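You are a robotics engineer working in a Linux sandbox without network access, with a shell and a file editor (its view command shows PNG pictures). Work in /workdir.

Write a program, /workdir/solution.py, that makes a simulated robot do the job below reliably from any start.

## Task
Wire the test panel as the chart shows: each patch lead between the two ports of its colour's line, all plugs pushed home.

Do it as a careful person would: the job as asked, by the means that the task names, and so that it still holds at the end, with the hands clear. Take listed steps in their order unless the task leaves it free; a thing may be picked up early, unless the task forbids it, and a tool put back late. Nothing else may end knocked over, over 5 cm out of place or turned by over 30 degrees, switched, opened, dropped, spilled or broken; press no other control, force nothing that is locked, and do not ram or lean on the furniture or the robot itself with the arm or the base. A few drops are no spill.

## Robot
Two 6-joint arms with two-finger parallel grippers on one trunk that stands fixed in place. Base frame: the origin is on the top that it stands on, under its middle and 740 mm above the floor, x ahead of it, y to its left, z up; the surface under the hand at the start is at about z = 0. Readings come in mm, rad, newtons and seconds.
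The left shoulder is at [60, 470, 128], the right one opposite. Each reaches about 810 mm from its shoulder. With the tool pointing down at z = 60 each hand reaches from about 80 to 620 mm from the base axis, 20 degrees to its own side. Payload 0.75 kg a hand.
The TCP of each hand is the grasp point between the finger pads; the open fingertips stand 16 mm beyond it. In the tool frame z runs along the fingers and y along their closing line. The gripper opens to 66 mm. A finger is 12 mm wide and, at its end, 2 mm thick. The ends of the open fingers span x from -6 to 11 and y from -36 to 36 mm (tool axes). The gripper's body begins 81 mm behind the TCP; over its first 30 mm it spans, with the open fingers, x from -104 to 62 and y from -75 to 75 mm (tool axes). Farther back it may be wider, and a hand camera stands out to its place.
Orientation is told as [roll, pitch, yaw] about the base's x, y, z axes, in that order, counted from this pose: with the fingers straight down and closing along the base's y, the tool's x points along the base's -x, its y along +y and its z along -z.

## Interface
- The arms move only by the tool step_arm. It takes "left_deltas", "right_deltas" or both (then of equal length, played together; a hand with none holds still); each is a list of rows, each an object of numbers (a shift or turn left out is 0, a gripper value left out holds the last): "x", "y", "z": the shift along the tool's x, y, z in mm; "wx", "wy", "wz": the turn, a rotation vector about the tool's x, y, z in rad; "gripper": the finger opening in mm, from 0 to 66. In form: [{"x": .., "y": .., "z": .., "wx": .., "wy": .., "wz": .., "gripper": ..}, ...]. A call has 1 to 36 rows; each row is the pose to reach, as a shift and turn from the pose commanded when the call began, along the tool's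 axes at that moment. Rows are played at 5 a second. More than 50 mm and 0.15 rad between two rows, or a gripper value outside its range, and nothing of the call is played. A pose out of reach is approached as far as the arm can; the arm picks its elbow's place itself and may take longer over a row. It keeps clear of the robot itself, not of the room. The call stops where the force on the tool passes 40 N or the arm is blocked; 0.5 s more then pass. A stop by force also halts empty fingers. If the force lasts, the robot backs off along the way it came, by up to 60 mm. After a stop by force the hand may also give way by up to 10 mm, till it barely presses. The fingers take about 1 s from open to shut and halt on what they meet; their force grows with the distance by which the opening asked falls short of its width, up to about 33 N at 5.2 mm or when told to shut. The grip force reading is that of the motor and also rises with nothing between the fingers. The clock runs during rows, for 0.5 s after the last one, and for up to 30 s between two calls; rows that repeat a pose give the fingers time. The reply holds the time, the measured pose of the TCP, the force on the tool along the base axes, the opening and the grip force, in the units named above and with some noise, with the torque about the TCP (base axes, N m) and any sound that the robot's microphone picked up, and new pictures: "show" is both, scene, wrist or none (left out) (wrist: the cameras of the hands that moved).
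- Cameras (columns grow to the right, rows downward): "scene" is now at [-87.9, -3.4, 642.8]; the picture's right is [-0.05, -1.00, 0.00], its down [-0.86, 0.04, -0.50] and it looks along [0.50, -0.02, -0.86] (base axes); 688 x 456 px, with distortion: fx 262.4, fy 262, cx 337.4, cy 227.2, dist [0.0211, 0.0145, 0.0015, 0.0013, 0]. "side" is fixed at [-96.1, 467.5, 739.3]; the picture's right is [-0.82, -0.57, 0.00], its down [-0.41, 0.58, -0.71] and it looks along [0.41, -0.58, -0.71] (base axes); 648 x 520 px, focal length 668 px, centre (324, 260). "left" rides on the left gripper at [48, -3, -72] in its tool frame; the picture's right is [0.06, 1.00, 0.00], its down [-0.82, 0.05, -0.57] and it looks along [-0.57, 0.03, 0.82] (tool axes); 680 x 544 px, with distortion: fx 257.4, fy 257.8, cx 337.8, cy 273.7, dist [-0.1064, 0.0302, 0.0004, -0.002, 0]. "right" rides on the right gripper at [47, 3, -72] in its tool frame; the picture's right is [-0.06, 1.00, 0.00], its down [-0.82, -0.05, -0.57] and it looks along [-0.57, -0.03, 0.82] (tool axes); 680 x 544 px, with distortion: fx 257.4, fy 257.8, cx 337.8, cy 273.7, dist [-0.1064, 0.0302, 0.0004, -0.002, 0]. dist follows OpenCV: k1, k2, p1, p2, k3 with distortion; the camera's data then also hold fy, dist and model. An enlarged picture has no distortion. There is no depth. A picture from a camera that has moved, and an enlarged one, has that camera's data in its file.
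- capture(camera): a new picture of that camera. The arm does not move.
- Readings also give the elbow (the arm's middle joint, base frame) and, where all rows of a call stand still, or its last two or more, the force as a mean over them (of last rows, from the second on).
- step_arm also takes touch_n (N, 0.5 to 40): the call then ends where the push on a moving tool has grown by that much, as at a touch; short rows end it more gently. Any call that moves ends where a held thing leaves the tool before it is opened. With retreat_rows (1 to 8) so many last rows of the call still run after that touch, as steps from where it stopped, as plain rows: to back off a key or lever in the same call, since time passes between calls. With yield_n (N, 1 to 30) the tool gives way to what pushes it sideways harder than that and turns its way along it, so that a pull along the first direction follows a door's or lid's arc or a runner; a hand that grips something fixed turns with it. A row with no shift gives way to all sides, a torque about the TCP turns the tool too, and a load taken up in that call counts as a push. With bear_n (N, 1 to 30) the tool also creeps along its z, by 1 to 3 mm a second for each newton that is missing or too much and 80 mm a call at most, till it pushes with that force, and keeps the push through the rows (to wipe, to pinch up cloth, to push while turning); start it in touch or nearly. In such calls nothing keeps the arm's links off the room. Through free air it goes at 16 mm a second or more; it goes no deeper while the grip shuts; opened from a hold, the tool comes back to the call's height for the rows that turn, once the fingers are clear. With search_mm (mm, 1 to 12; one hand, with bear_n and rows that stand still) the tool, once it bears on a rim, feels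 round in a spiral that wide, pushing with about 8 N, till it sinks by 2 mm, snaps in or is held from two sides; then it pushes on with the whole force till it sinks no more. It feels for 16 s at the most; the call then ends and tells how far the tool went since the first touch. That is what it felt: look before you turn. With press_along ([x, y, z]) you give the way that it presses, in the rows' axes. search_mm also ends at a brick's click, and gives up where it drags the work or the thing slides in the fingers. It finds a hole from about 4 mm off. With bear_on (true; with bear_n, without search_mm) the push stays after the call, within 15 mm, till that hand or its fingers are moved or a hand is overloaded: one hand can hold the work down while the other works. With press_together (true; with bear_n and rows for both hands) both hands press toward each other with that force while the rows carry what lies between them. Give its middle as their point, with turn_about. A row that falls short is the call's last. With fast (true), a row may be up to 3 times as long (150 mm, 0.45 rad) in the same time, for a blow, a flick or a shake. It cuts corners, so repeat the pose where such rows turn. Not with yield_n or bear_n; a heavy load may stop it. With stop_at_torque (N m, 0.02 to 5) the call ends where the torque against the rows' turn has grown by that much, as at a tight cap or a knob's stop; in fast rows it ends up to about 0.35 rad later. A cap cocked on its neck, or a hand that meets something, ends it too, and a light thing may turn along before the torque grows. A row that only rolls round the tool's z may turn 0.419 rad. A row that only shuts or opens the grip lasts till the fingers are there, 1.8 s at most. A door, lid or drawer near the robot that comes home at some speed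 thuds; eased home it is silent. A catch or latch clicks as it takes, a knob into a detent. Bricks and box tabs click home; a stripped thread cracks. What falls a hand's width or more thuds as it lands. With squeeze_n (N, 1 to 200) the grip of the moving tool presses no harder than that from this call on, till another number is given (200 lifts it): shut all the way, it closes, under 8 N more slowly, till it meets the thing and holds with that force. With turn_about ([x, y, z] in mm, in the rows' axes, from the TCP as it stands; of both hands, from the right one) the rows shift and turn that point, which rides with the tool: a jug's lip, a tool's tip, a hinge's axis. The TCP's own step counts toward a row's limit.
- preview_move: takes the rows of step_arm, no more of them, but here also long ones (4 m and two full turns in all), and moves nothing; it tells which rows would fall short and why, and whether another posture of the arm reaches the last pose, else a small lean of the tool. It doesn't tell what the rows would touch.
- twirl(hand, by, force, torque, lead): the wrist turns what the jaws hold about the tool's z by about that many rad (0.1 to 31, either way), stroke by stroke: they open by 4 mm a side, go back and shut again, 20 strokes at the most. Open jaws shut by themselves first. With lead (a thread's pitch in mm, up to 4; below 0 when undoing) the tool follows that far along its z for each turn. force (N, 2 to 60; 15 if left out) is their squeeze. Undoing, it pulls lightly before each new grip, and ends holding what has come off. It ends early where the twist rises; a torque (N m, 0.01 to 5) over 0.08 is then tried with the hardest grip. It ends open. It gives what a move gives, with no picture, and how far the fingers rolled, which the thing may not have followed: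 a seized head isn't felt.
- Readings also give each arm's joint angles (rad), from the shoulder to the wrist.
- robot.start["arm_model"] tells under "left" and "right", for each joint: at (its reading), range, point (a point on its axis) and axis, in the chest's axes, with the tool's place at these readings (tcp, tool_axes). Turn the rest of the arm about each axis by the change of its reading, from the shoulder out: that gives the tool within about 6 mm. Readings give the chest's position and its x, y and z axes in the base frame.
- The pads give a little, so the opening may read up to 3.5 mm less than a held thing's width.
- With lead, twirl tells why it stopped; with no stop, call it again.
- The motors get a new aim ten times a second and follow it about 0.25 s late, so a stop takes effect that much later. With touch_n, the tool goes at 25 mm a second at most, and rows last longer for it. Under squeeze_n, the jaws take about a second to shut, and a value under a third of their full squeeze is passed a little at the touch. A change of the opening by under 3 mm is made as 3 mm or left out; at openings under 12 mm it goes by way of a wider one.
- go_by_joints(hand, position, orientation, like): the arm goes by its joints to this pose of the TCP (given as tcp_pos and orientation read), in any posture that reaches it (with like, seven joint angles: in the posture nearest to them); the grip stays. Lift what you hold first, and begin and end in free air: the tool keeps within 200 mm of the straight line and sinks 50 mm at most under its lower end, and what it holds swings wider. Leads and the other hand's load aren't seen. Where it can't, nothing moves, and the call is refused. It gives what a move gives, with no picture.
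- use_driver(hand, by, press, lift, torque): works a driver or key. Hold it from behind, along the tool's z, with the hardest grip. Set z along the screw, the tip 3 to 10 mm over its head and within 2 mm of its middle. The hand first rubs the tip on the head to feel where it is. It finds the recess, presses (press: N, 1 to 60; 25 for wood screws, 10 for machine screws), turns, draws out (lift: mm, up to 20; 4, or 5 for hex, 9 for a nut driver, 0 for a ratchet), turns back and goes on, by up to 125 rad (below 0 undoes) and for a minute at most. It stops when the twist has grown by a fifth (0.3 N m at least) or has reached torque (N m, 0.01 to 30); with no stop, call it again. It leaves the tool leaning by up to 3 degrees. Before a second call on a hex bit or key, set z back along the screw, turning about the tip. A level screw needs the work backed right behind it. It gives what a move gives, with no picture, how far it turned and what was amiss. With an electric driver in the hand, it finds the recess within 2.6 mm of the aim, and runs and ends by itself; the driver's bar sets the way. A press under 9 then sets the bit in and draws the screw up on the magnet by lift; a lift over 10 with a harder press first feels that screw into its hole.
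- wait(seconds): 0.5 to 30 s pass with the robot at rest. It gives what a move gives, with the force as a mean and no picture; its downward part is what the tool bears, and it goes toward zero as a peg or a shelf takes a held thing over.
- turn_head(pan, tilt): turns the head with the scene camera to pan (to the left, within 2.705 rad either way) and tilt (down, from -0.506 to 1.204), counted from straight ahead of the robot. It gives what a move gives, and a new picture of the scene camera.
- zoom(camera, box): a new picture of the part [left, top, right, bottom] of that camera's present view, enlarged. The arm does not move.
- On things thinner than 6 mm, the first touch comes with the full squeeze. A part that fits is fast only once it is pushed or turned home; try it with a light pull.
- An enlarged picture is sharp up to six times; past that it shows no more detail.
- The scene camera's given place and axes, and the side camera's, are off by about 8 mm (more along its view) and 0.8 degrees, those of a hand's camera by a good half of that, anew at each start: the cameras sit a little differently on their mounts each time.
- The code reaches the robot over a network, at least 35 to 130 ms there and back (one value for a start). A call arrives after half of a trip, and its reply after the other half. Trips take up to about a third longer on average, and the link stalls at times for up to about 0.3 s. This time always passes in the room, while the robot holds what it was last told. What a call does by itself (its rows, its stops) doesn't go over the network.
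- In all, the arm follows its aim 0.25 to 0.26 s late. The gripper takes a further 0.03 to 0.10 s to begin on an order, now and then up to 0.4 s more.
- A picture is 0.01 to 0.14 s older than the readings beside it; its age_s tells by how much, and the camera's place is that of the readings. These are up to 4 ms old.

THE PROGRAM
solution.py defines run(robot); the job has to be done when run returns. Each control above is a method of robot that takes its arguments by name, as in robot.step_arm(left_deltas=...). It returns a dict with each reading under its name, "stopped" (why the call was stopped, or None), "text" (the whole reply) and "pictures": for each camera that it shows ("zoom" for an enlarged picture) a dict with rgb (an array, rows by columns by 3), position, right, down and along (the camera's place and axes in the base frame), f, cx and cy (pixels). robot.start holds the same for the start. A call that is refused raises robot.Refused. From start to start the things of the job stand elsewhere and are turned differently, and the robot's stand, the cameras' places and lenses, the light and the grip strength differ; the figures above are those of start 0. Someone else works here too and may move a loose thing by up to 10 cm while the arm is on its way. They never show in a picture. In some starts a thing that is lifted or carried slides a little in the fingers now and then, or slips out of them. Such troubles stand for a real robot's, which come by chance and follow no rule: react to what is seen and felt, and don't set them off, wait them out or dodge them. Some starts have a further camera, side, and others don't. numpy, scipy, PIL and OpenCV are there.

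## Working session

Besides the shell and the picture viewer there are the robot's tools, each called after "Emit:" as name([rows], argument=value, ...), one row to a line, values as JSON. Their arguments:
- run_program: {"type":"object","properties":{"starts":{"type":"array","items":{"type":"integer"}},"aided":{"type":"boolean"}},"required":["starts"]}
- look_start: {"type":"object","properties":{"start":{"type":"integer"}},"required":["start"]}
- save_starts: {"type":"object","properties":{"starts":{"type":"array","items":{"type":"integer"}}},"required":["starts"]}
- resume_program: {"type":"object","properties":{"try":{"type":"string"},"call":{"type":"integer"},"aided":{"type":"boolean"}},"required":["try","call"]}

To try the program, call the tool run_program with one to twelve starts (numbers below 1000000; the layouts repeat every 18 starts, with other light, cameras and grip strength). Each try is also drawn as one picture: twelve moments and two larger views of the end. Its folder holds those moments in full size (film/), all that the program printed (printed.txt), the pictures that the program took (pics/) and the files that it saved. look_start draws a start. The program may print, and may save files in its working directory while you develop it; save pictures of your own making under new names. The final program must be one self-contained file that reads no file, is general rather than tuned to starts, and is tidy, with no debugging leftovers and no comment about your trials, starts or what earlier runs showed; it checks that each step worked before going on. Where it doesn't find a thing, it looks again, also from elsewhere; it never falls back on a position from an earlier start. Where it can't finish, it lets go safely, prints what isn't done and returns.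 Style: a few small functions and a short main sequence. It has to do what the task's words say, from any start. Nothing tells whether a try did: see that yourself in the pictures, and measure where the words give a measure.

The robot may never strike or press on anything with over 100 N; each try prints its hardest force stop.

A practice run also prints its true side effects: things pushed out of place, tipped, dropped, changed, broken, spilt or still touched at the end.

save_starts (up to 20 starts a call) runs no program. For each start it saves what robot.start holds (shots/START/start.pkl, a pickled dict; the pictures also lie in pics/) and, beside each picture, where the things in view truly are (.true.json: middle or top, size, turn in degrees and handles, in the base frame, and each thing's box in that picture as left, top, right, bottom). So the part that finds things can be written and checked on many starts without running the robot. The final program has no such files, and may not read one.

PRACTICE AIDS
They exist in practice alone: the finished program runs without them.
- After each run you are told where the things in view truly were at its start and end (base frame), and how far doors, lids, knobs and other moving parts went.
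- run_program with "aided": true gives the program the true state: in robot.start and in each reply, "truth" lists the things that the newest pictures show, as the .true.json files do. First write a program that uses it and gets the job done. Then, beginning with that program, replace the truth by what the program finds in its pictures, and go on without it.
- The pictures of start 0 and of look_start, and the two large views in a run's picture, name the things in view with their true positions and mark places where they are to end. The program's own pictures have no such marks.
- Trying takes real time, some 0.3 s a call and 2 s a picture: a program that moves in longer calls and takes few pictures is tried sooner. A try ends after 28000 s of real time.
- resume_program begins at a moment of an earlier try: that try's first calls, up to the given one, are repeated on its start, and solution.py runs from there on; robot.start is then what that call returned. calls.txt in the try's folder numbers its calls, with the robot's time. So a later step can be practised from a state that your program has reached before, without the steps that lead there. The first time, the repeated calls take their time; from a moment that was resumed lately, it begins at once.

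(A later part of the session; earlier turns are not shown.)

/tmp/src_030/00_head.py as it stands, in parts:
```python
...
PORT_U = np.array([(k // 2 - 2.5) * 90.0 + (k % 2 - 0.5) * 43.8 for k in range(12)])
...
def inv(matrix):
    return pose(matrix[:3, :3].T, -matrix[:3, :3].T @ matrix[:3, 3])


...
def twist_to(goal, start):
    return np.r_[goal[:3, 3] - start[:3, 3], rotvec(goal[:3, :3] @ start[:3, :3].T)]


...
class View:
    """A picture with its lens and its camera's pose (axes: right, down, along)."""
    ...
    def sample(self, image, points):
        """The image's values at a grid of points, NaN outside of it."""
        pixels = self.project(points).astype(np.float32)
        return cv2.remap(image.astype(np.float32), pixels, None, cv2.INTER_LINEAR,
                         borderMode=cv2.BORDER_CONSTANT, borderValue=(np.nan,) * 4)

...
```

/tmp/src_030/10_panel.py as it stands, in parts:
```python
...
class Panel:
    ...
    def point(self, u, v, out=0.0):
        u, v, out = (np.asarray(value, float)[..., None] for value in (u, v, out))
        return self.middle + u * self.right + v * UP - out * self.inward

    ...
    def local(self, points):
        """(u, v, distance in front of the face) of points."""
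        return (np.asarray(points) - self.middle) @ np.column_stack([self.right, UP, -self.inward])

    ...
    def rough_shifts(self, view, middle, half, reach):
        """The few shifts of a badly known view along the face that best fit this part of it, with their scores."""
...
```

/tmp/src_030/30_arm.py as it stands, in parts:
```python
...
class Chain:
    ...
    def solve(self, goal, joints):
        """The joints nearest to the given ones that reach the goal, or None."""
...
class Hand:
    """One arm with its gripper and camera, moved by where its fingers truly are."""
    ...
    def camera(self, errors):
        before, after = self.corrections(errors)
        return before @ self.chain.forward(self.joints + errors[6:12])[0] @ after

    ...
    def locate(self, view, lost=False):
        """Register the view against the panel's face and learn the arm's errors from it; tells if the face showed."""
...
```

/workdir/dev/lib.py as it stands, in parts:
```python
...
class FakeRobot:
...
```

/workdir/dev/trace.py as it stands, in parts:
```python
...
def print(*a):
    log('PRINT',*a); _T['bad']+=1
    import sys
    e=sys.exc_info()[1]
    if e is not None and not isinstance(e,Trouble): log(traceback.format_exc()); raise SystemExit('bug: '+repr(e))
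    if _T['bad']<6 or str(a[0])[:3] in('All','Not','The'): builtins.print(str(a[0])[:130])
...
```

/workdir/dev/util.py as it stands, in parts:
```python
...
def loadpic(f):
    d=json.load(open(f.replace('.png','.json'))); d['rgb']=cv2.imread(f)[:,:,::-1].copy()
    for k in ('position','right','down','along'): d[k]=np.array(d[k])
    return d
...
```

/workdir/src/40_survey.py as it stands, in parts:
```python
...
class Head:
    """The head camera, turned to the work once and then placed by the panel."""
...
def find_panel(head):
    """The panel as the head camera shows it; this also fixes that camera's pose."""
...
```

View /workdir/view/a.png

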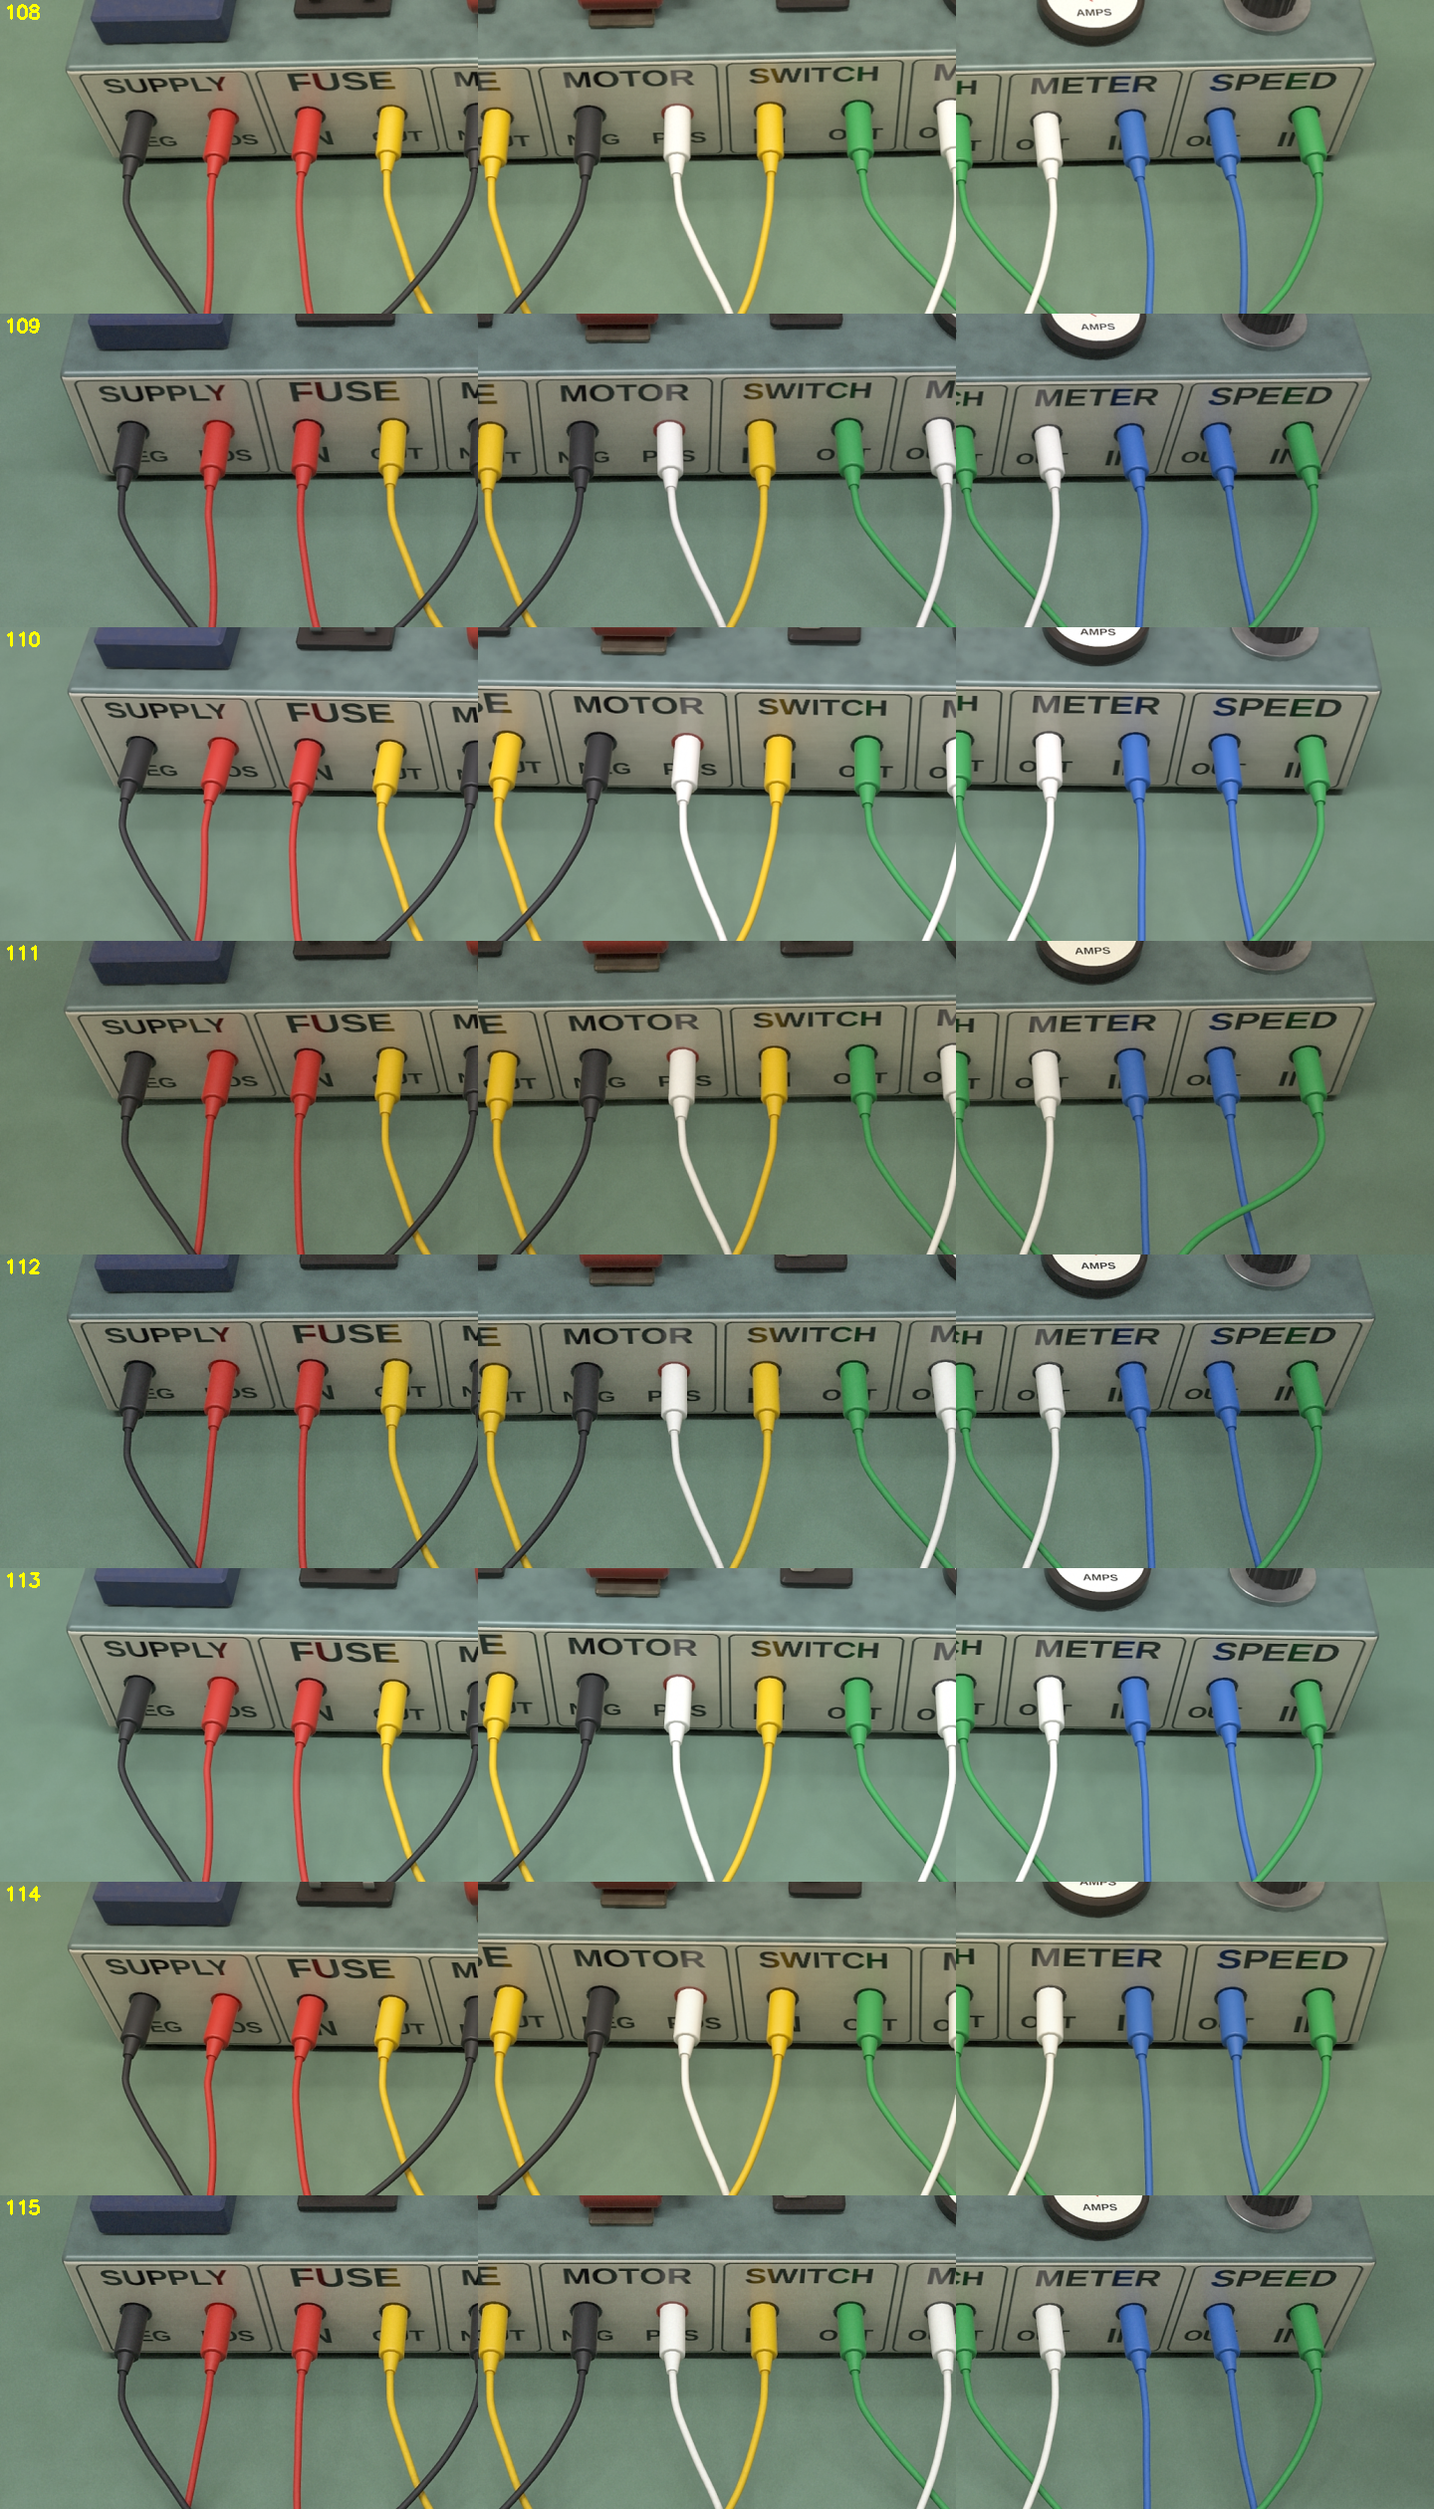

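```bash
cd /workdir && python - <<'EOF'
import re,glob,json
d='runs/030_start113'
L=[l.split() for l in open(d+'/calls.txt').read().strip().split('\n')]
s=''; line=''
ab={'step_arm':'s','zoom':'z','capture':'c','wait':'W','turn_head':'T','go_by_joints':'J'}
seq=''.join(ab[l[3]] for l in L)
i=0
for m in re.finditer(r'.*?z{4,}',seq):
    print(m.start()+1,L[m.start()][1],m.group())
EOF
ls runs/030_start114/pics | sed -n 9,110p | grep png | tr '\n' ' '
```

```text
1 2.6 ssTzzzzzzzz
12 10.9 sczsczsczsczsczszzzz
32 29.6 sczsczsczsczsczszzzz
52 51.0 scscsssssszssWsssssssssszzzz
80 103.0 scscssssssszssWsssssssssszzzz
109 158.0 scscssssssssssssszzzz
130 188.5 scscsssssszscssczscsczscscssssssssssssssszzzzz
176 237.8 scscsssssszscssczscsczscscssssssssssssssssszzzzz
224 291.9 scscsssssszssWsssssssssszzzzz
253 342.3 scscsssssszscssczscsczscscssssssssssssssssszzzzz
301 395.9 scscsssssszscssczscsczscscssssssssssssssssssszzzzzz
352 453.0 scscssssssszscssczscsczscscssssssssssssssssszzzzzz
402 510.3 scscssssssszscssczscsczscscssssssssssssssssssszzzzzz
454 568.8 scscssssssszscssczscsczscscsssssssssssssssssszzzzzz
505 626.7 scscssssssszscssczscsczscscsssssssssssssssszzzzzzz
555 680.7 scscssssssszscssczscsczscscssssssssssssssssszzzzzzz
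606 736.6 scscssssssszscssczscsczscscsssssssssssssssssszzzzzzz
658 791.4 scscssssszzzzzzz
674 807.9 scscssssssszscssczscsczscscssssssssssssssszzzzzzz
723 864.8 scscssssssszscssczscsczscscsssssssssssssssssszzzzzzz
003_scene.png 004_zoom.png 005_zoom.png 006_zoom.png 007_zoom.png 008_zoom.png 009_zoom.png 010_zoom.png 011_zoom.png 014_left.png 015_zoom.png 017_left.png 018_zoom.png 021_left.png 022_zoom.png 024_left.png 025_zoom.png 028_left.png 029_zoom.png 031_zoom.png 032_zoom.png 033_zoom.png 034_zoom.png 037_right.png 038_zoom.png 040_right.png 041_zoom.png 044_right.png 045_zoom.png 047_right.png 048_zoom.png 051_right.png 052_zoom.png 054_zoom.png 055_zoom.png 056_zoom.png 057_zoom.png 060_right.png 061_zoom.png 063_right.png 064_zoom.png 067_right.png 068_zoom.png 070_right.png 071_zoom.png 074_right.png 075_zoom.png 077_zoom.png 078_zoom.png 079_zoom.png 080_zoom.png 
```

```bash
cd /workdir && ls runs/030_start113/pics | grep png | sort -n | awk -F_ '$1>690 && $1<750' | tr '\n' ' '; sed -n 655,684p runs/030_start113/calls.txt | tr '\n' ';'; cat dev/trace.py
```

```text
702_zoom.png 703_zoom.png 704_zoom.png 705_zoom.png 706_zoom.png 707_zoom.png 708_zoom.png 710_left.png 712_left.png 718_zoom.png 719_zoom.png 720_zoom.png 721_zoom.png 722_zoom.png 723_zoom.png 724_zoom.png 726_left.png 728_left.png 737_zoom.png 739_left.png 742_left.png 743_zoom.png 745_left.png 747_left.png 748_zoom.png 655 787.5 s zoom;656 787.5 s zoom;657 787.6 s zoom;658 791.4 s step_arm;659 791.5 s capture;660 793.3 s step_arm;661 793.4 s capture;662 794.9 s step_arm;663 796.2 s step_arm;664 798.5 s step_arm;665 800.3 s step_arm;666 803.0 s step_arm;667 803.1 s zoom;668 803.2 s zoom;669 803.5 s zoom;670 803.9 s zoom;671 804.3 s zoom;672 804.3 s zoom;673 804.4 s zoom;674 807.9 s step_arm;675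 807.9 s capture;676 809.8 s step_arm;677 809.9 s capture;678 811.3 s step_arm;679 812.7 s step_arm;680 814.0 s step_arm;681 815.2 s step_arm;682 816.7 s step_arm;683 817.9 s step_arm;684 819.8 s step_arm;

import pickle, time, builtins, traceback, functools
np.set_printoptions(precision=1,suppress=True,linewidth=220)
_LOG=open('log.txt','w'); KEPT=[]; _T={'n':0,'t':0,'pic':0,'bad':0}
def log(*a): builtins.print('[%d %ds p%d]'%(_T['n'],_T['t'],_T['pic']),*a,file=_LOG,flush=True)
def print(*a):
    log('PRINT',*a); _T['bad']+=1
    import sys
    e=sys.exc_info()[1]
    if e is not None and not isinstance(e,Trouble): log(traceback.format_exc()); raise SystemExit('bug: '+repr(e))
    if _T['bad']<6 or str(a[0])[:3] in('All','Not','The'): builtins.print(str(a[0])[:130])
def keep(tag,view,**extra):
    d=dict(view.__dict__); d['rgb']=cv2.imencode('.jpg',view.rgb,[1,97,cv2.IMWRITE_JPEG_SAMPLING_FACTOR,cv2.IMWRITE_JPEG_SAMPLING_FACTOR_444])[1]; KEPT.append((tag,d,dict(extra,n=_T['n'])))
def tw(a,b): return twist_to(a,b)*[1,1,1,57.3,57.3,57.3]
def pl(p): return '%s(%.0f,%.0f,%.0f|%.2f)'%(p.colour,*p.centre[:2],np.degrees(p.yaw),p.score)
class _Spy:
    def __init__(s,r): s._r=r; s.start=r.start; s.Refused=r.Refused
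    def __getattr__(s,k):
        f=getattr(s._r,k)
        def g(**kw):
            _T['n']+=1; r=f(**kw); _T['t']=r.get('time_s',_T['t']); _T['pic']+=bool(r.get('pictures'))
            h=[l for l in r.get('text','').split('\n') if 'heard' in l]
            if r.get('stopped') or (h and 'snap' not in h[0]): log('   !!',r.get('stopped'),h)
            return r
        return g
def _wrap(owner,name,before=None,after=None):
    f=owner[name] if isinstance(owner,dict) else getattr(owner,name)
    @functools.wraps(f)
    def g(*a,**k):
        s=before(*a,**k) if before else None
        r=f(*a,**k)
        if after: after(r,s,*a,**k)
        return r
    owner.__setitem__(name,g) if isinstance(owner,dict) else setattr(owner,name,g)
G=globals()
def _pitch(h): return np.degrees(np.arctan2(-h[2,0],-h[0,0]))
_wrap(G,'find_work',after=lambda r,s,robot:(log('panel',r[1].middle,np.degrees(r[1].yaw)),KEPT.append(('panel',dict(middle=r[1].middle,yaw=r[1].yaw,face=r[1].face),{}))))
_wrap(G,'read_chart',after=lambda r,s,*a:log('chart',r))
_wrap(G,'follow_panel',after=lambda r,s,h,p:log('follow',p.middle[:2],round(np.degrees(p.yaw),2),p.agreeing))
_wrap(G,'calibrate',after=lambda r,s,h:log('calibrated',h.side,h.errors[:3],np.degrees(h.errors[6:12]),tw(h.mount,h.told_mount)))
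_wrap(G,'head_survey',after=lambda r,s,h,p:[keep('survey',v,middle=p.middle,yaw=p.yaw,plugged=set(p.plugged)) for v in r.views])
_wrap(G,'hand_survey',after=lambda r,s,h,x,y:(log('hand survey',h.side,x,y),keep('handsurvey',r.views[0])))
_wrap(Job,'loose_plugs',after=lambda r,*a:log('  seen',*map(pl,r)))
_wrap(Job,'wire',before=lambda j,c:log('== WIRE',c,[p for p in j.ports(c) if not j.is_home(p)]))
_S=[]
_wrap(G,'fit_seated',after=lambda r,s,v,p,port:_S.append('%d:%.1f/%.2f'%(port,*r)))
_wrap(G,'seated_plugs',before=lambda *a:_S.clear(),after=lambda r,s,h,p:log('seated' if set(r)==p.plugged and max([0,*r.values()])<2 else 'UNSEATED',*_S))
_wrap(G,'take_from_port',before=lambda h,*a:log('  RESEAT',h.side,*a))
_wrap(G,'sits_well',after=lambda r,*a:r or log('   BADHOLD'))
_wrap(Job,'set_aside',before=lambda j,*a:log('== ASIDE',*a))
_wrap(G,'take',before=lambda h,p,g:log('  take',h.side,pl(p),np.degrees([g.tilt,g.turn,g.skew]),g.along),after=lambda r,s,h,p,g:log('   width',h.width,h.held[:3,3]))
_wrap(G,'sight',after=lambda r,s,h,p:log('   sight',pl(r),'moved %.1f'%np.linalg.norm(r.centre-p.centre)))
_wrap(G,'lay',before=lambda h,s:log('  lay',h.side,pl(s)))
_wrap(G,'fit_held',after=lambda r,s,v,m,h:(log('   held',r[0][:3,3],'pitch %.1f score %.2f'%(_pitch(r[0]),r[1]),'tip moved',apply(r[0],TIP)-apply(h,TIP)),keep('held',v,mount=m,before=h,held=r[0],score=r[1])))
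_wrap(G,'line_up',before=lambda h,port,roll,aim:log('  line up',port,round(np.degrees(roll)),aim))
def _tip(h,port): return h.panel.local(apply(h.pose@h.held,TIP))-[PORT_U[port],0,0]
_P=[]
_wrap(Hand,'press',after=lambda r,s,h,g,p,w,f:h.held is not None and _P.append('%g:%.1f%s'%(f,tip_out(h),'*'*('snap' in h.reading['text']))))
_wrap(G,'push',before=lambda h,port,*a:(_P.clear(),log('   tip',_tip(h,port))),after=lambda r,s,h,port,*a:log('   push',r,' '.join(_P),_tip(h,port)))
_R=[]
_wrap(Panel,'register',after=lambda r,s,*a,**k:_R.append(r[1]))
def _loc(r,s,h,v,lost=False):
    d=tw(v.pose,s)
    if not r or np.linalg.norm(d[:3])>2.5 or h.held is not None and _R[-1]<120: log('    locate',r,_R[-1],d)
_wrap(Hand,'locate',before=lambda h,v,lost=False:v.pose,after=_loc)
_run=run
def run(robot):
    t=time.time()
    try: _run(_Spy(robot))
    except Exception: log(traceback.format_exc()); raise
    finally: log('END real',round(time.time()-t),'cpu',round(time.process_time()),'MB',__import__('resource').getrusage(0).ru_maxrss//1000); pickle.dump(KEPT,open('kept.pkl','wb'))
_wrap(G,'drag_cord',before=lambda h,t,s:log('  DRAG',h.side,t[:3,3],s))
_J=[]
_wrap(Job,'__init__',before=lambda j,*a:_J.append(j))
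def _final(r,s,*a):
    j=_J[0]; follow_panel(j.head,j.panel); p=j.panel
    for u in (-185,0,185): keep('final',j.head.look(p.point(*corners((u-110,u+110),(-40,40),(0,60)).T)),middle=p.middle,yaw=p.yaw,plugged=set(p.plugged))
_wrap(G,'wire_panel',after=_final)

def _f(h): return np.array(h.reading[h.side+'_wrist_force'])
_dsc=descend
def descend(h,t):
    _p=h.press; 
    def p(*a): log('   down',h.side,'z %.1f'%(h.pose[2,3]-t[2,3]),_f(h)); _p(*a); log('   eased z %.1f'%(h.pose[2,3]-t[2,3]),_f(h))
    h.press=p
    try: _dsc(h,t)
    finally: del h.press
```

```bash
cd /workdir && python - <<'EOF'
import cv2,numpy as np
d='runs/030_start113/pics/'
def crop(f): 
    im=cv2.imread(d+f); return np.uint8(255*(im/255.)**.7)
a=[crop('710_left.png'),crop('712_left.png')]
b=[crop('726_left.png'),crop('728_left.png')]
c=[cv2.resize(crop(f),(680,int(680*crop(f).shape[0]/crop(f).shape[1]))) for f in ('708_zoom.png','724_zoom.png')]
cv2.imwrite('view/a.png',np.vstack([np.hstack(a),np.hstack(b),np.hstack(c)]))
EOF
grep -h "down left\|down right\|eased" runs/02[345679]_start*/log.txt | awk '{print $4,$5,$6,$7,$8,$9,$10,$11,$12}' | head -50; grep -h "down left\|down right" runs/02[345679]_start*/log.txt | wc -l; grep -h " take " runs/02[345679]_start*/log.txt | wc -l
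```

```text
down left z 1.6 [-3.2 -0.3 10.9]  
eased z 1.9 [-0.3 3. -2.5]   
down right z 1.7 [-3.4 1.5 12.4]  
eased z 2.1 [-0.7 -1. -2.3]   
down left z 1.8 [-0.4 -1.6 4.3]  
eased z 1.8 [ 3. -10.1 -1.5]  
down right z 2.1 [-5.9 -1.7 14. ] 
eased z 2.0 [-0.1 0.2 -3.7]   
down right z 1.8 [-7.1 0.1 20.1]  
eased z 1.9 [-0.1 0.9 -2.6]   
down right z 1.8 [-4.5 -9.1 6.2]  
eased z 1.9 [ 1.7 1.2 -3.2]  
down right z 1.6 [-4. -5.3 1. ] 
eased z 4.1 [-1.4 -2.4 -2.3]   
down right z 2.0 [-2.8 -4.1 5.3]  
eased z 2.0 [ 1.2 1.7 -2.7]  
down left z 1.3 [-4.5 3.5 9.9]  
eased z 1.8 [ 0.5 1.6 -3. ] 
down right z 1.8 [0.2 2.3 2.9]  
eased z 7.5 [-1.6 -2.4 -2. ]  
down left z 1.5 [ 0.8 -6.3 12.9] 
eased z 2.4 [-0.6 2.6 -2.6]   
down left z 1.6 [-7.4 5.5 8.7]  
eased z 1.9 [-0.4 1.2 -3.1]   
down left z 1.6 [ 0. -4.4 12.9] 
eased z 1.7 [ 1.6 -1.4 -2.9]  
down left z 2.1 [-7.9 -1.6 20.8]  
eased z 2.5 [ 0.6 0.6 -2.5]  
down left z 1.6 [-7.6 -2.4 22.1]  
eased z 2.3 [-0.5 2.3 -2.7]   
down left z 1.4 [-15.4 3.3 33.2]  
eased z 1.9 [-0.1 -0.3 -2.6]   
down left z 1.5 [-1.6 -4.7 18.6]  
eased z 1.8 [-0.1 -0.7 -1.7]   
down left z 2.2 [-4.1 0.8 12.6]  
eased z 2.2 [-1.8 2.1 -2.8]   
down left z 2.4 [-0.1 -5.8 12.1]  
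eased z 2.5 [ 2.1 -4.3 -1.7]  
down right z 1.9 [-7.7 -3.9 14.7]  
eased z 1.9 [ 1.1 0.2 -2.2]  
down right z 1.5 [-2.4 2.4 12. ] 
eased z 1.6 [-0.1 0.1 -2. ]  
down right z 1.7 [-5. -9.5 4.9]  
eased z 1.9 [ 0.7 0.8 -2.4]  
down right z 1.7 [ -5.8 -10.6 0.7] 
eased z 2.1 [-1. -1.2 -1.7]   
down right z 1.7 [-4.6 -8.3 5.2]  
eased z 1.9 [-2. -0.8 -2.7]   
down left z 2.5 [-7.2 0.8 18.1]  
eased z 2.3 [ 0.5 -0.5 -1.9]  
305
383
```

View /workdir/view/a.png

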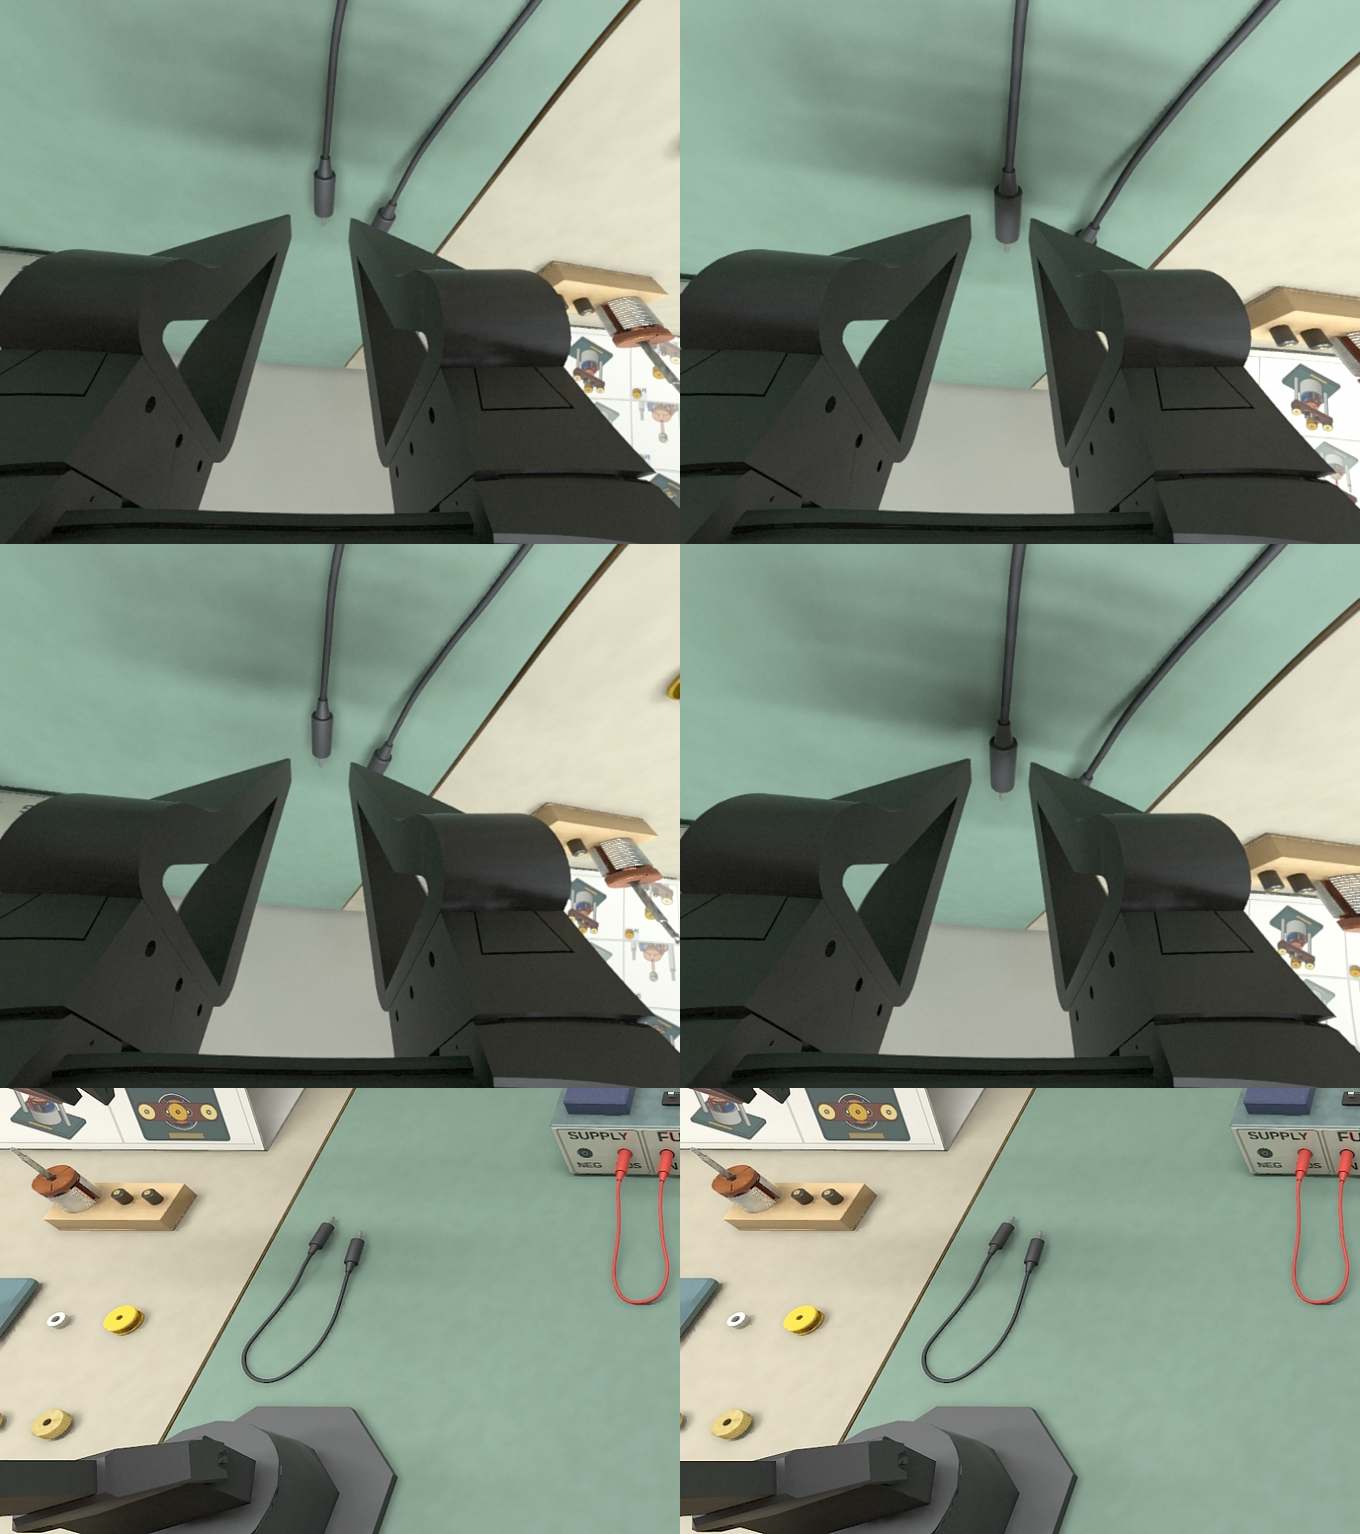

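```bash
cd /workdir && python - <<'EOF'
import re,glob,numpy as np
R=[]
for f in sorted(glob.glob('runs/02[3-9]_start*/log.txt')):
    L=open(f).read().split('\n'); tk=None
    for i,l in enumerate(L):
        m=re.search(r'take (\w+) \w+\((\S+),(\S+),(\S+)\|\S+ \[\s*(\S+)',l)
        if m: tk=m
        m=re.search(r'down (\w+) z (\S+) \[(.*)\]',l)
        if m and tk:
            F=list(map(float,m[3].split())); e=re.search(r'eased z (\S+)',L[i+1])
            R.append((int(f[5:8]),m[1]=='left',float(tk[2]),float(tk[3]),float(tk[5]),float(m[2]),F[2],float(e[1]) if e else np.nan))
R=np.array(R); np.set_printoptions(precision=1,suppress=True,linewidth=200)
A=R[R[:,0]<=24]
print(len(A),'z pct',np.percentile(A[:,5],[0,5,25,50,75,95,100]),'F pct',np.percentile(A[:,6],[0,5,25,50,75,95,100]))
print('all F',np.percentile(R[:,6],[50,75,90,95,99,100]))
lever=np.hypot(R[:,2]-60,R[:,3]-np.where(R[:,1],470,-470))
for lo in range(200,700,50):
    k=(lever>=lo)&(lever<lo+50)&(R[:,0]<=24)
    if k.any(): print(lo,k.sum(),'z',np.percentile(R[k,5],[0,50,100]),'F',np.percentile(R[k,6],[0,50,100]),'eased',np.nanpercentile(R[k,7],[0,50,100]))
print(R[R[:,6]>24])
print(R[R[:,5]>3])
EOF
```

```text
166 z pct [0.9 1.3 1.5 1.7 1.9 2.4 3.9] F pct [ 0.1  1.4  5.2 11.4 15.4 21.2 33.2]
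all F [12.4 15.4 19.1 22.1 26.5 33.2]
200 7 z [1.1 1.4 2. ] F [16.4 21.3 22.9] eased [1.6 1.8 2.4]
250 25 z [0.9 1.5 2.6] F [ 5.1 16.7 33.2] eased [1.4 1.9 3.6]
300 22 z [1.3 1.7 3.1] F [ 9.3 15.6 22.1] eased [1.5 2.1 4.4]
350 24 z [1.2 1.8 2.5] F [ 2.1 13.1 20.8] eased [1.3 2.2 4.4]
400 28 z [0.9 1.7 2.3] F [ 2.  10.9 17.1] eased [1.1 2.1 6.2]
450 19 z [1.3 1.7 2.3] F [ 0.1  6.  12.9] eased [1.3 1.9 3.6]
500 11 z [1.4 1.8 2.4] F [ 1.1  4.9 12.6] eased [1.7 2.1 3.6]
550 23 z [1.3 1.7 2.4] F [ 0.2  4.3 12.1] eased [1.6 2.1 7.5]
600 7 z [1.4 1.9 3.9] F [0.2 1.6 7.2] eased [ 1.6  3.  11.3]
[[ 23.    1.  307.  419.   20.    1.4  33.2   1.9]
 [ 24.    1.  319.  419.   20.    1.4  24.4   1.9]
 [ 24.    1.  308.  372.   20.    1.6  27.7   2.3]
 [ 24.    1.  308.  425.   20.    1.5  24.9   1.7]
 [ 25.    1.  304.  469.   20.    1.7  28.3   2.1]
 [ 25.    1.  313.  416.   20.    1.5  25.6   1.9]
 [ 26.    1.  313.  413.   20.    1.1  26.5   1.8]
 [ 26.    1.  309.  427.   20.    1.5  24.6   1.6]
 [ 27.    1.  304.  506.   20.    1.4  26.3   1.8]]
[[ 23.    1.  363.  511.   20.    3.1  20.6   3.3]
 [ 24.    1.  337.  -76.   20.    3.9   1.9   6.4]]
```

```bash
cd /workdir && python - <<'EOF'
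import cv2,numpy as np
d='runs/030_start114/pics/'
def crop(f): 
    im=cv2.imread(d+f); return cv2.resize(np.uint8(255*(im/255.)**.8),(476,381),interpolation=cv2.INTER_AREA)
a=[crop('%03d_right.png'%i) for i in (37,40,44,47,51,60)]
cv2.imwrite('view/a.png',np.vstack([np.hstack(a[:3]),np.hstack(a[3:])]))
EOF
grep -h "locate\|calibrated" runs/02[3479]_start*/log.txt | awk '{gsub(/\[/,""); if ($1<52) print}' | grep -v "^$" | awk '{print $1,$4,$5,$6}' | grep locate | sort | uniq -c | sort -k2,2n -k5,5n | awk '{printf "%s:%s:%s ", $2,$4,$5} END{print ""}'
```

```text
13:True:868 13:True:879 13:True:881 13:True:884 13:True:904 13:True:934 13:True:945 13:True:979 13:True:982 13:True:1027 13:True:1031 13:True:1061 13:True:1094 13:True:1108 13:True:1188 16:True:372 16:True:378 16:True:395 16:True:497 16:True:507 16:True:541 16:True:554 16:True:602 22:True:594 22:True:595 33:False:101 33:True:678 33:True:812 33:True:822 33:True:834 33:True:840 33:True:923 33:True:930 33:True:934 33:True:943 33:True:985 33:True:997 33:True:1008 33:True:1060 33:True:1067 33:True:1152 35:True:937 36:True:330 36:True:335 36:True:368 36:True:388 36:True:398 36:True:422 36:True:438 36:True:443 36:True:512 36:True:523 39:True:612 39:True:777 40:True:1168 42:True:508 
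```

View /workdir/view/a.png

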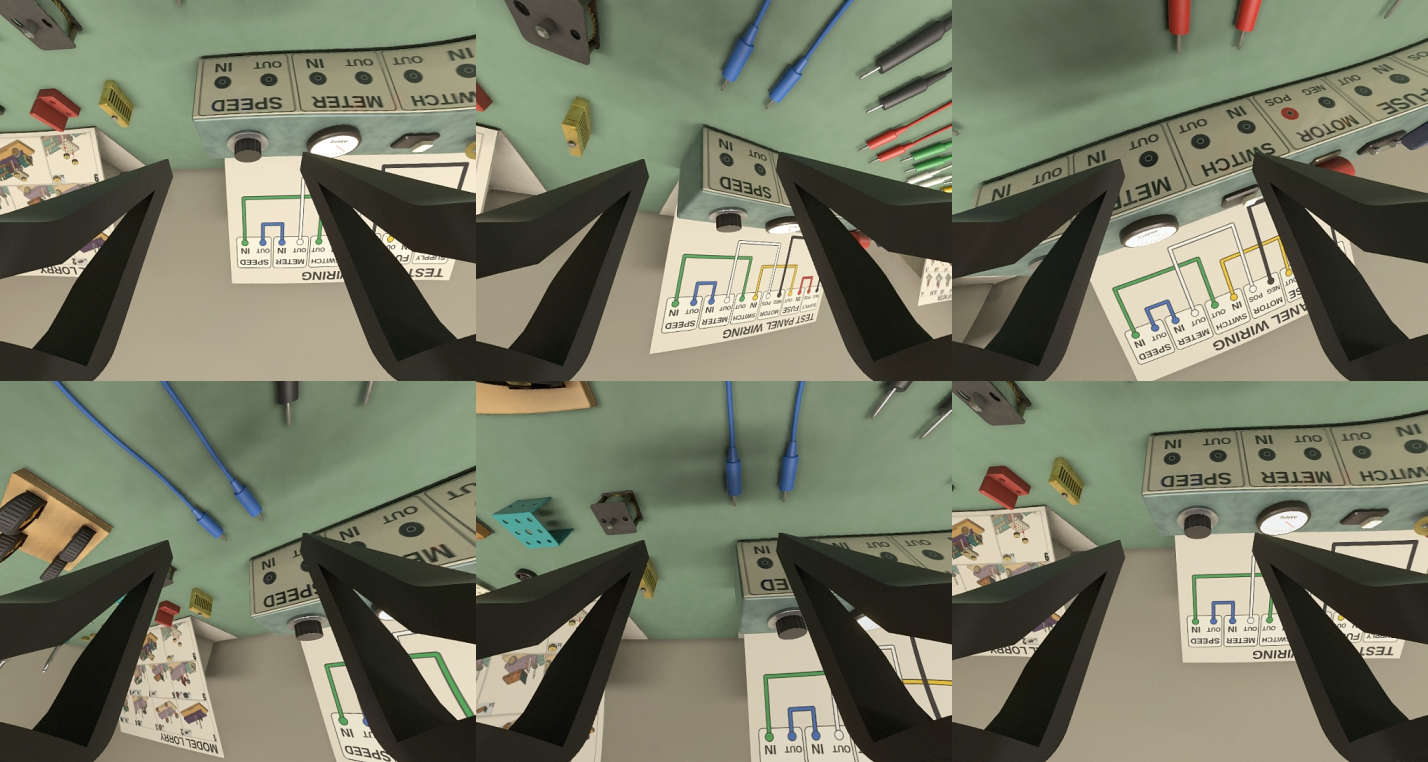

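Emit:
save_starts(starts=[108,109,110,111,112,113,114,115])

```text
shots/108: start.pkl, pics/000_scene.true.json, pics/000_right.true.json, pics/000_left.true.json, pics/000_side.true.json
shots/109: start.pkl, pics/000_scene.true.json, pics/000_right.true.json, pics/000_left.true.json, pics/000_side.true.json
shots/110: start.pkl, pics/000_scene.true.json, pics/000_right.true.json, pics/000_left.true.json, pics/000_side.true.json
shots/111: start.pkl, pics/000_scene.true.json, pics/000_right.true.json, pics/000_left.true.json, pics/000_side.true.json
shots/112: start.pkl, pics/000_scene.true.json, pics/000_right.true.json, pics/000_left.true.json, pics/000_side.true.json
shots/113: start.pkl, pics/000_scene.true.json, pics/000_right.true.json, pics/000_left.true.json, pics/000_side.true.json
shots/114: start.pkl, pics/000_scene.true.json, pics/000_right.true.json, pics/000_left.true.json, pics/000_side.true.json
shots/115: start.pkl, pics/000_scene.true.json, pics/000_right.true.json, pics/000_left.true.json, pics/000_side.true.json
```

```bash
cd /workdir && cat runs/030_start114/pics/037_right.json; cat dev/util.py | head -30; nproc
```

```text
{"position": [310.1, -127.1, 190.7], "right": [0.0567, 0.9979, 0.0318], "down": [0.2514, -0.0451, 0.9668], "along": [0.9662, -0.0468, -0.2534], "f": 257.4, "cx": 337.8, "cy": 273.7, "fy": 257.8, "dist": [-0.1064, 0.0302, 0.0004, -0.002, 0], "model": "radial", "age_s": 0.051}import json, numpy as np, cv2
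def loadpic(f):
    d=json.load(open(f.replace('.png','.json'))); d['rgb']=cv2.imread(f)[:,:,::-1].copy()
    for k in ('position','right','down','along'): d[k]=np.array(d[k])
    return d
import pickle
def loaddata(d):
    am,ch,tr,pics=pickle.load(open(d+'/data.pkl','rb'))
    for tag,p,r in pics: p['rgb']=cv2.imdecode(p['rgb'],1)
    return {'arm_model':am,'chest position':ch},pics
DS=[0,1,2,7,10,12,16,17]
2
```

```bash
cd /workdir && cat > dev/t11.py <<'EOF'
import sys; sys.path.insert(0,'dev'); from lib import *
class PicRobot:
    def __init__(s,d):
        s.f=sorted(glob.glob(d+'/pics/*.png'),key=lambda f:int(f.split('/')[-1].split('_')[0])); s.z=[f for f in s.f if 'zoom' in f]
    def turn_head(s,**k): return {'pictures':{'scene':loadpic([f for f in s.f if 'scene' in f][1])}}
    def zoom(s,**k): return {'pictures':{'zoom':loadpic(s.z.pop(0))}}
def setup(d):
    n=int(d.split('start')[-1]); R=PicRobot(d); P=find_panel(Head(R,0,0)); out=[]
    for side in ('left','right'):
        fs=[f for f in R.f if f.endswith(side+'.png')][1:6]
        out.append((side,[loadpic(f) for f in fs]))
    return n,P,out
def fresh(n,side,P,pic):
    h=Hand(FakeRobot(n),side); h.panel=P; v=View(pic)
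    h.joints=h.chain.solve(v.read@inv(h.told_mount),h.rest); v.pose=h.camera(h.errors); return h,v
def tw(a,b): return twist_to(a,b)*[1,1,1,57.3,57.3,57.3]
if __name__=='__main__':
  cv2.setNumThreads(1)
  for d in sorted(glob.glob('runs/030_start*')):
    n,P,out=setup(d)
    for side,pics in out:
        row=[]
        for pic in pics:
            h,v=fresh(n,side,P,pic); g=v.pose; cnt=[]; reg=P.register
            def r(*a,**k):
                x=reg(*a,**k); cnt.append(x[1]); return x
            P.register=r; t=time.time(); ok=h.locate(v,True); del P.register
            row.append('%s%s'%('+' if ok else '-',cnt)+(str(np.round(tw(v.pose,g),0)) if ok and len(row) in(0,) else ''))
        print(n,side,*row,'%.1fs'%(time.time()-t))
EOF
python dev/t11.py
```

```text
108 left +[362, 50, 53, 1072][-6.  1.  1. -4.  1.  0.] +[177, 31, 29, 544] +[212, 47, 7, 674] +[34, 35, 205, 630] +[163, 41, 39, 467] 0.5s
108 right +[312, 39, 29, 905][ 9.  9.  4.  1.  1. -0.] +[132, 16, 8, 383] +[286, 60, 54, 815] +[146, 27, 35, 440] +[95, 12, 23, 303] 0.5s
109 left +[34, 6, 296, 886][21. -6. -1.  5. -2. -4.] +[138, 23, 26, 419] +[288, 48, 288, 886] +[40, 181, 3, 562] +[169, 15, 5, 492] 0.5s
109 right +[61, 302, 4, 913][ 29. -17.   5.   2.   1.  -4.] +[180, 179, 37, 554] +[224, 10, 36, 685] +[38, 184, 3, 592] +[146, 34, 15, 450] 0.5s
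110 left +[366, 63, 50, 1008][-9. 12. -2. -1.  3.  1.] +[214, 32, 40, 597] +[193, 4, 31, 600] +[51, 216, 44, 595] +[163, 36, 50, 446] 0.5s
110 right +[292, 47, 55, 883][-7. -3.  7.  3.  2. -3.] +[145, 13, 2, 450] +[269, 44, 20, 820] +[34, 134, 5, 444] +[97, 20, 9, 321] 0.5s
111 left +[332, 33, 5, 970][14. -0. -3.  1.  1.  2.] +[185, 32, 35, 570] +[228, 19, 8, 713] +[42, 208, 3, 659] +[188, 40, 41, 539] 0.5s
111 right +[325, 47, 29, 968][ 3. -0.  8.  1. -1.  2.] +[134, 20, 15, 413] +[276, 51, 43, 845] +[140, 26, 35, 445] +[96, 17, 11, 320] 0.5s
112 left +[6, 331, 56, 912][-20.   3.   2.  -3.   2.   2.] +[168, 30, 3, 489] +[241, 52, 18, 704] -[5, 2, 3, 4] +[10, 5, 128, 390] 0.4s
112 right +[44, 332, 62, 963][-16.  -3.   2.   0.   1.  -2.] +[29, 7, 161, 489] +[37, 257, 9, 809] +[21, 181, 37, 572] +[181, 37, 39, 513] 0.4s
113 left +[328, 56, 36, 935][-6.  4.  5. -4.  1.  5.] +[197, 29, 7, 594] +[214, 21, 35, 665] +[38, 192, 6, 585] +[125, 22, 6, 379] 0.4s
113 right +[284, 60, 53, 836][ 5.  9. -2. -2. -2. -2.] +[127, 15, 39, 388] +[33, 261, 6, 794] +[38, 155, 10, 501] +[159, 13, 16, 440] 0.4s
114 left +[387, 11, 10, 1161][21. 13. -2. -0. -2. -2.] +[16, 13, 230, 688] +[152, 16, 9, 507] -[27, 6, 6, 55] +[174, 9, 39, 516] 0.4s
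114 right -[14, 5, 4, 23] -[16, 2, 67, 227] -[10, 9, 12, 39] -[85, 3, 4, 293] -[68, 9, 1, 208] 0.4s
115 left +[330, 58, 39, 977][-0.  3. -0.  1.  1. -1.] +[143, 25, 21, 441] +[250, 53, 25, 800] +[152, 30, 20, 488] +[124, 20, 17, 355] 0.4s
115 right +[353, 4, 24, 1028][-19. -11.   4.   5.   9.  -4.] +[8, 165, 4, 528] +[10, 249, 28, 782] +[7, 186, 4, 589] +[4, 11, 125, 493] 0.5s
```

```bash
cd /workdir && cat > /tmp/q.py <<'EOF'
import sys; sys.path.insert(0,'dev'); from t11 import *
d='runs/030_start114'
n,P,out=setup(d); side,pics=out[1]
print(P.middle,np.degrees(P.yaw))
pic2=loadpic(d+'/pics/060_right.png')
h,v=fresh(n,side,P,pic2); g=v.pose; print(h.locate(v,True),tw(v.pose,g),h.errors[:3],np.degrees(h.errors[3:12]))
err,db=h.errors,h.doubt
ims=[]
for pic in (pics[0],pic2,pics[2]):
    h,v=fresh(n,side,P,pic); g=v.pose
    facing=np.clip(P.local(g[:3,3])[0],-190,190)
    print(facing,[(round(float(s),1),np.round(x)) for s,x in P.rough_shifts(v,facing,70,50)])
    u,vv=np.meshgrid(np.arange(-100,400.,.5),np.arange(-100,100.,.5))
    ims.append(np.uint8(np.nan_to_num(v.sample(v.rgb,P.point(u,vv))))[::-1,:,::-1].copy())
    for pu in PORT_U: cv2.circle(ims[-1],(int((pu+100)*2),200),16,(0,0,255))
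    h.errors,h.doubt=err,db; v.pose=h.camera(err); print(h.locate(v),tw(v.pose,g))
cv2.imwrite('view/a.png',np.vstack(ims))
EOF
python /tmp/q.py
```

```text
[472.  106.5  42.5] -0.6902771978650786
False [0. 0. 0. 0. 0. 0.] [0. 0. 0.] [0. 0. 0. 0. 0. 0. 0. 0. 0.]
190.0 [(36.5, array([ 1., 46., 24.])), (35.2, array([-0., -8., 50.])), (30.9, array([ 1., 50., 50.]))]
False [0. 0. 0. 0. 0. 0.]
190.0 [(35.5, array([ 1., 46., 26.])), (31.9, array([-0., -8., 50.])), (31.9, array([ 0.,  0., 50.]))]
False [0. 0. 0. 0. 0. 0.]
115.45681927665359 [(35.8, array([ -1., -50.,  44.])), (34.8, array([ 0.,  6., 44.])), (26.5, array([ -0., -18.,  44.]))]
True [0. 0. 0. 0. 0. 0.]
```

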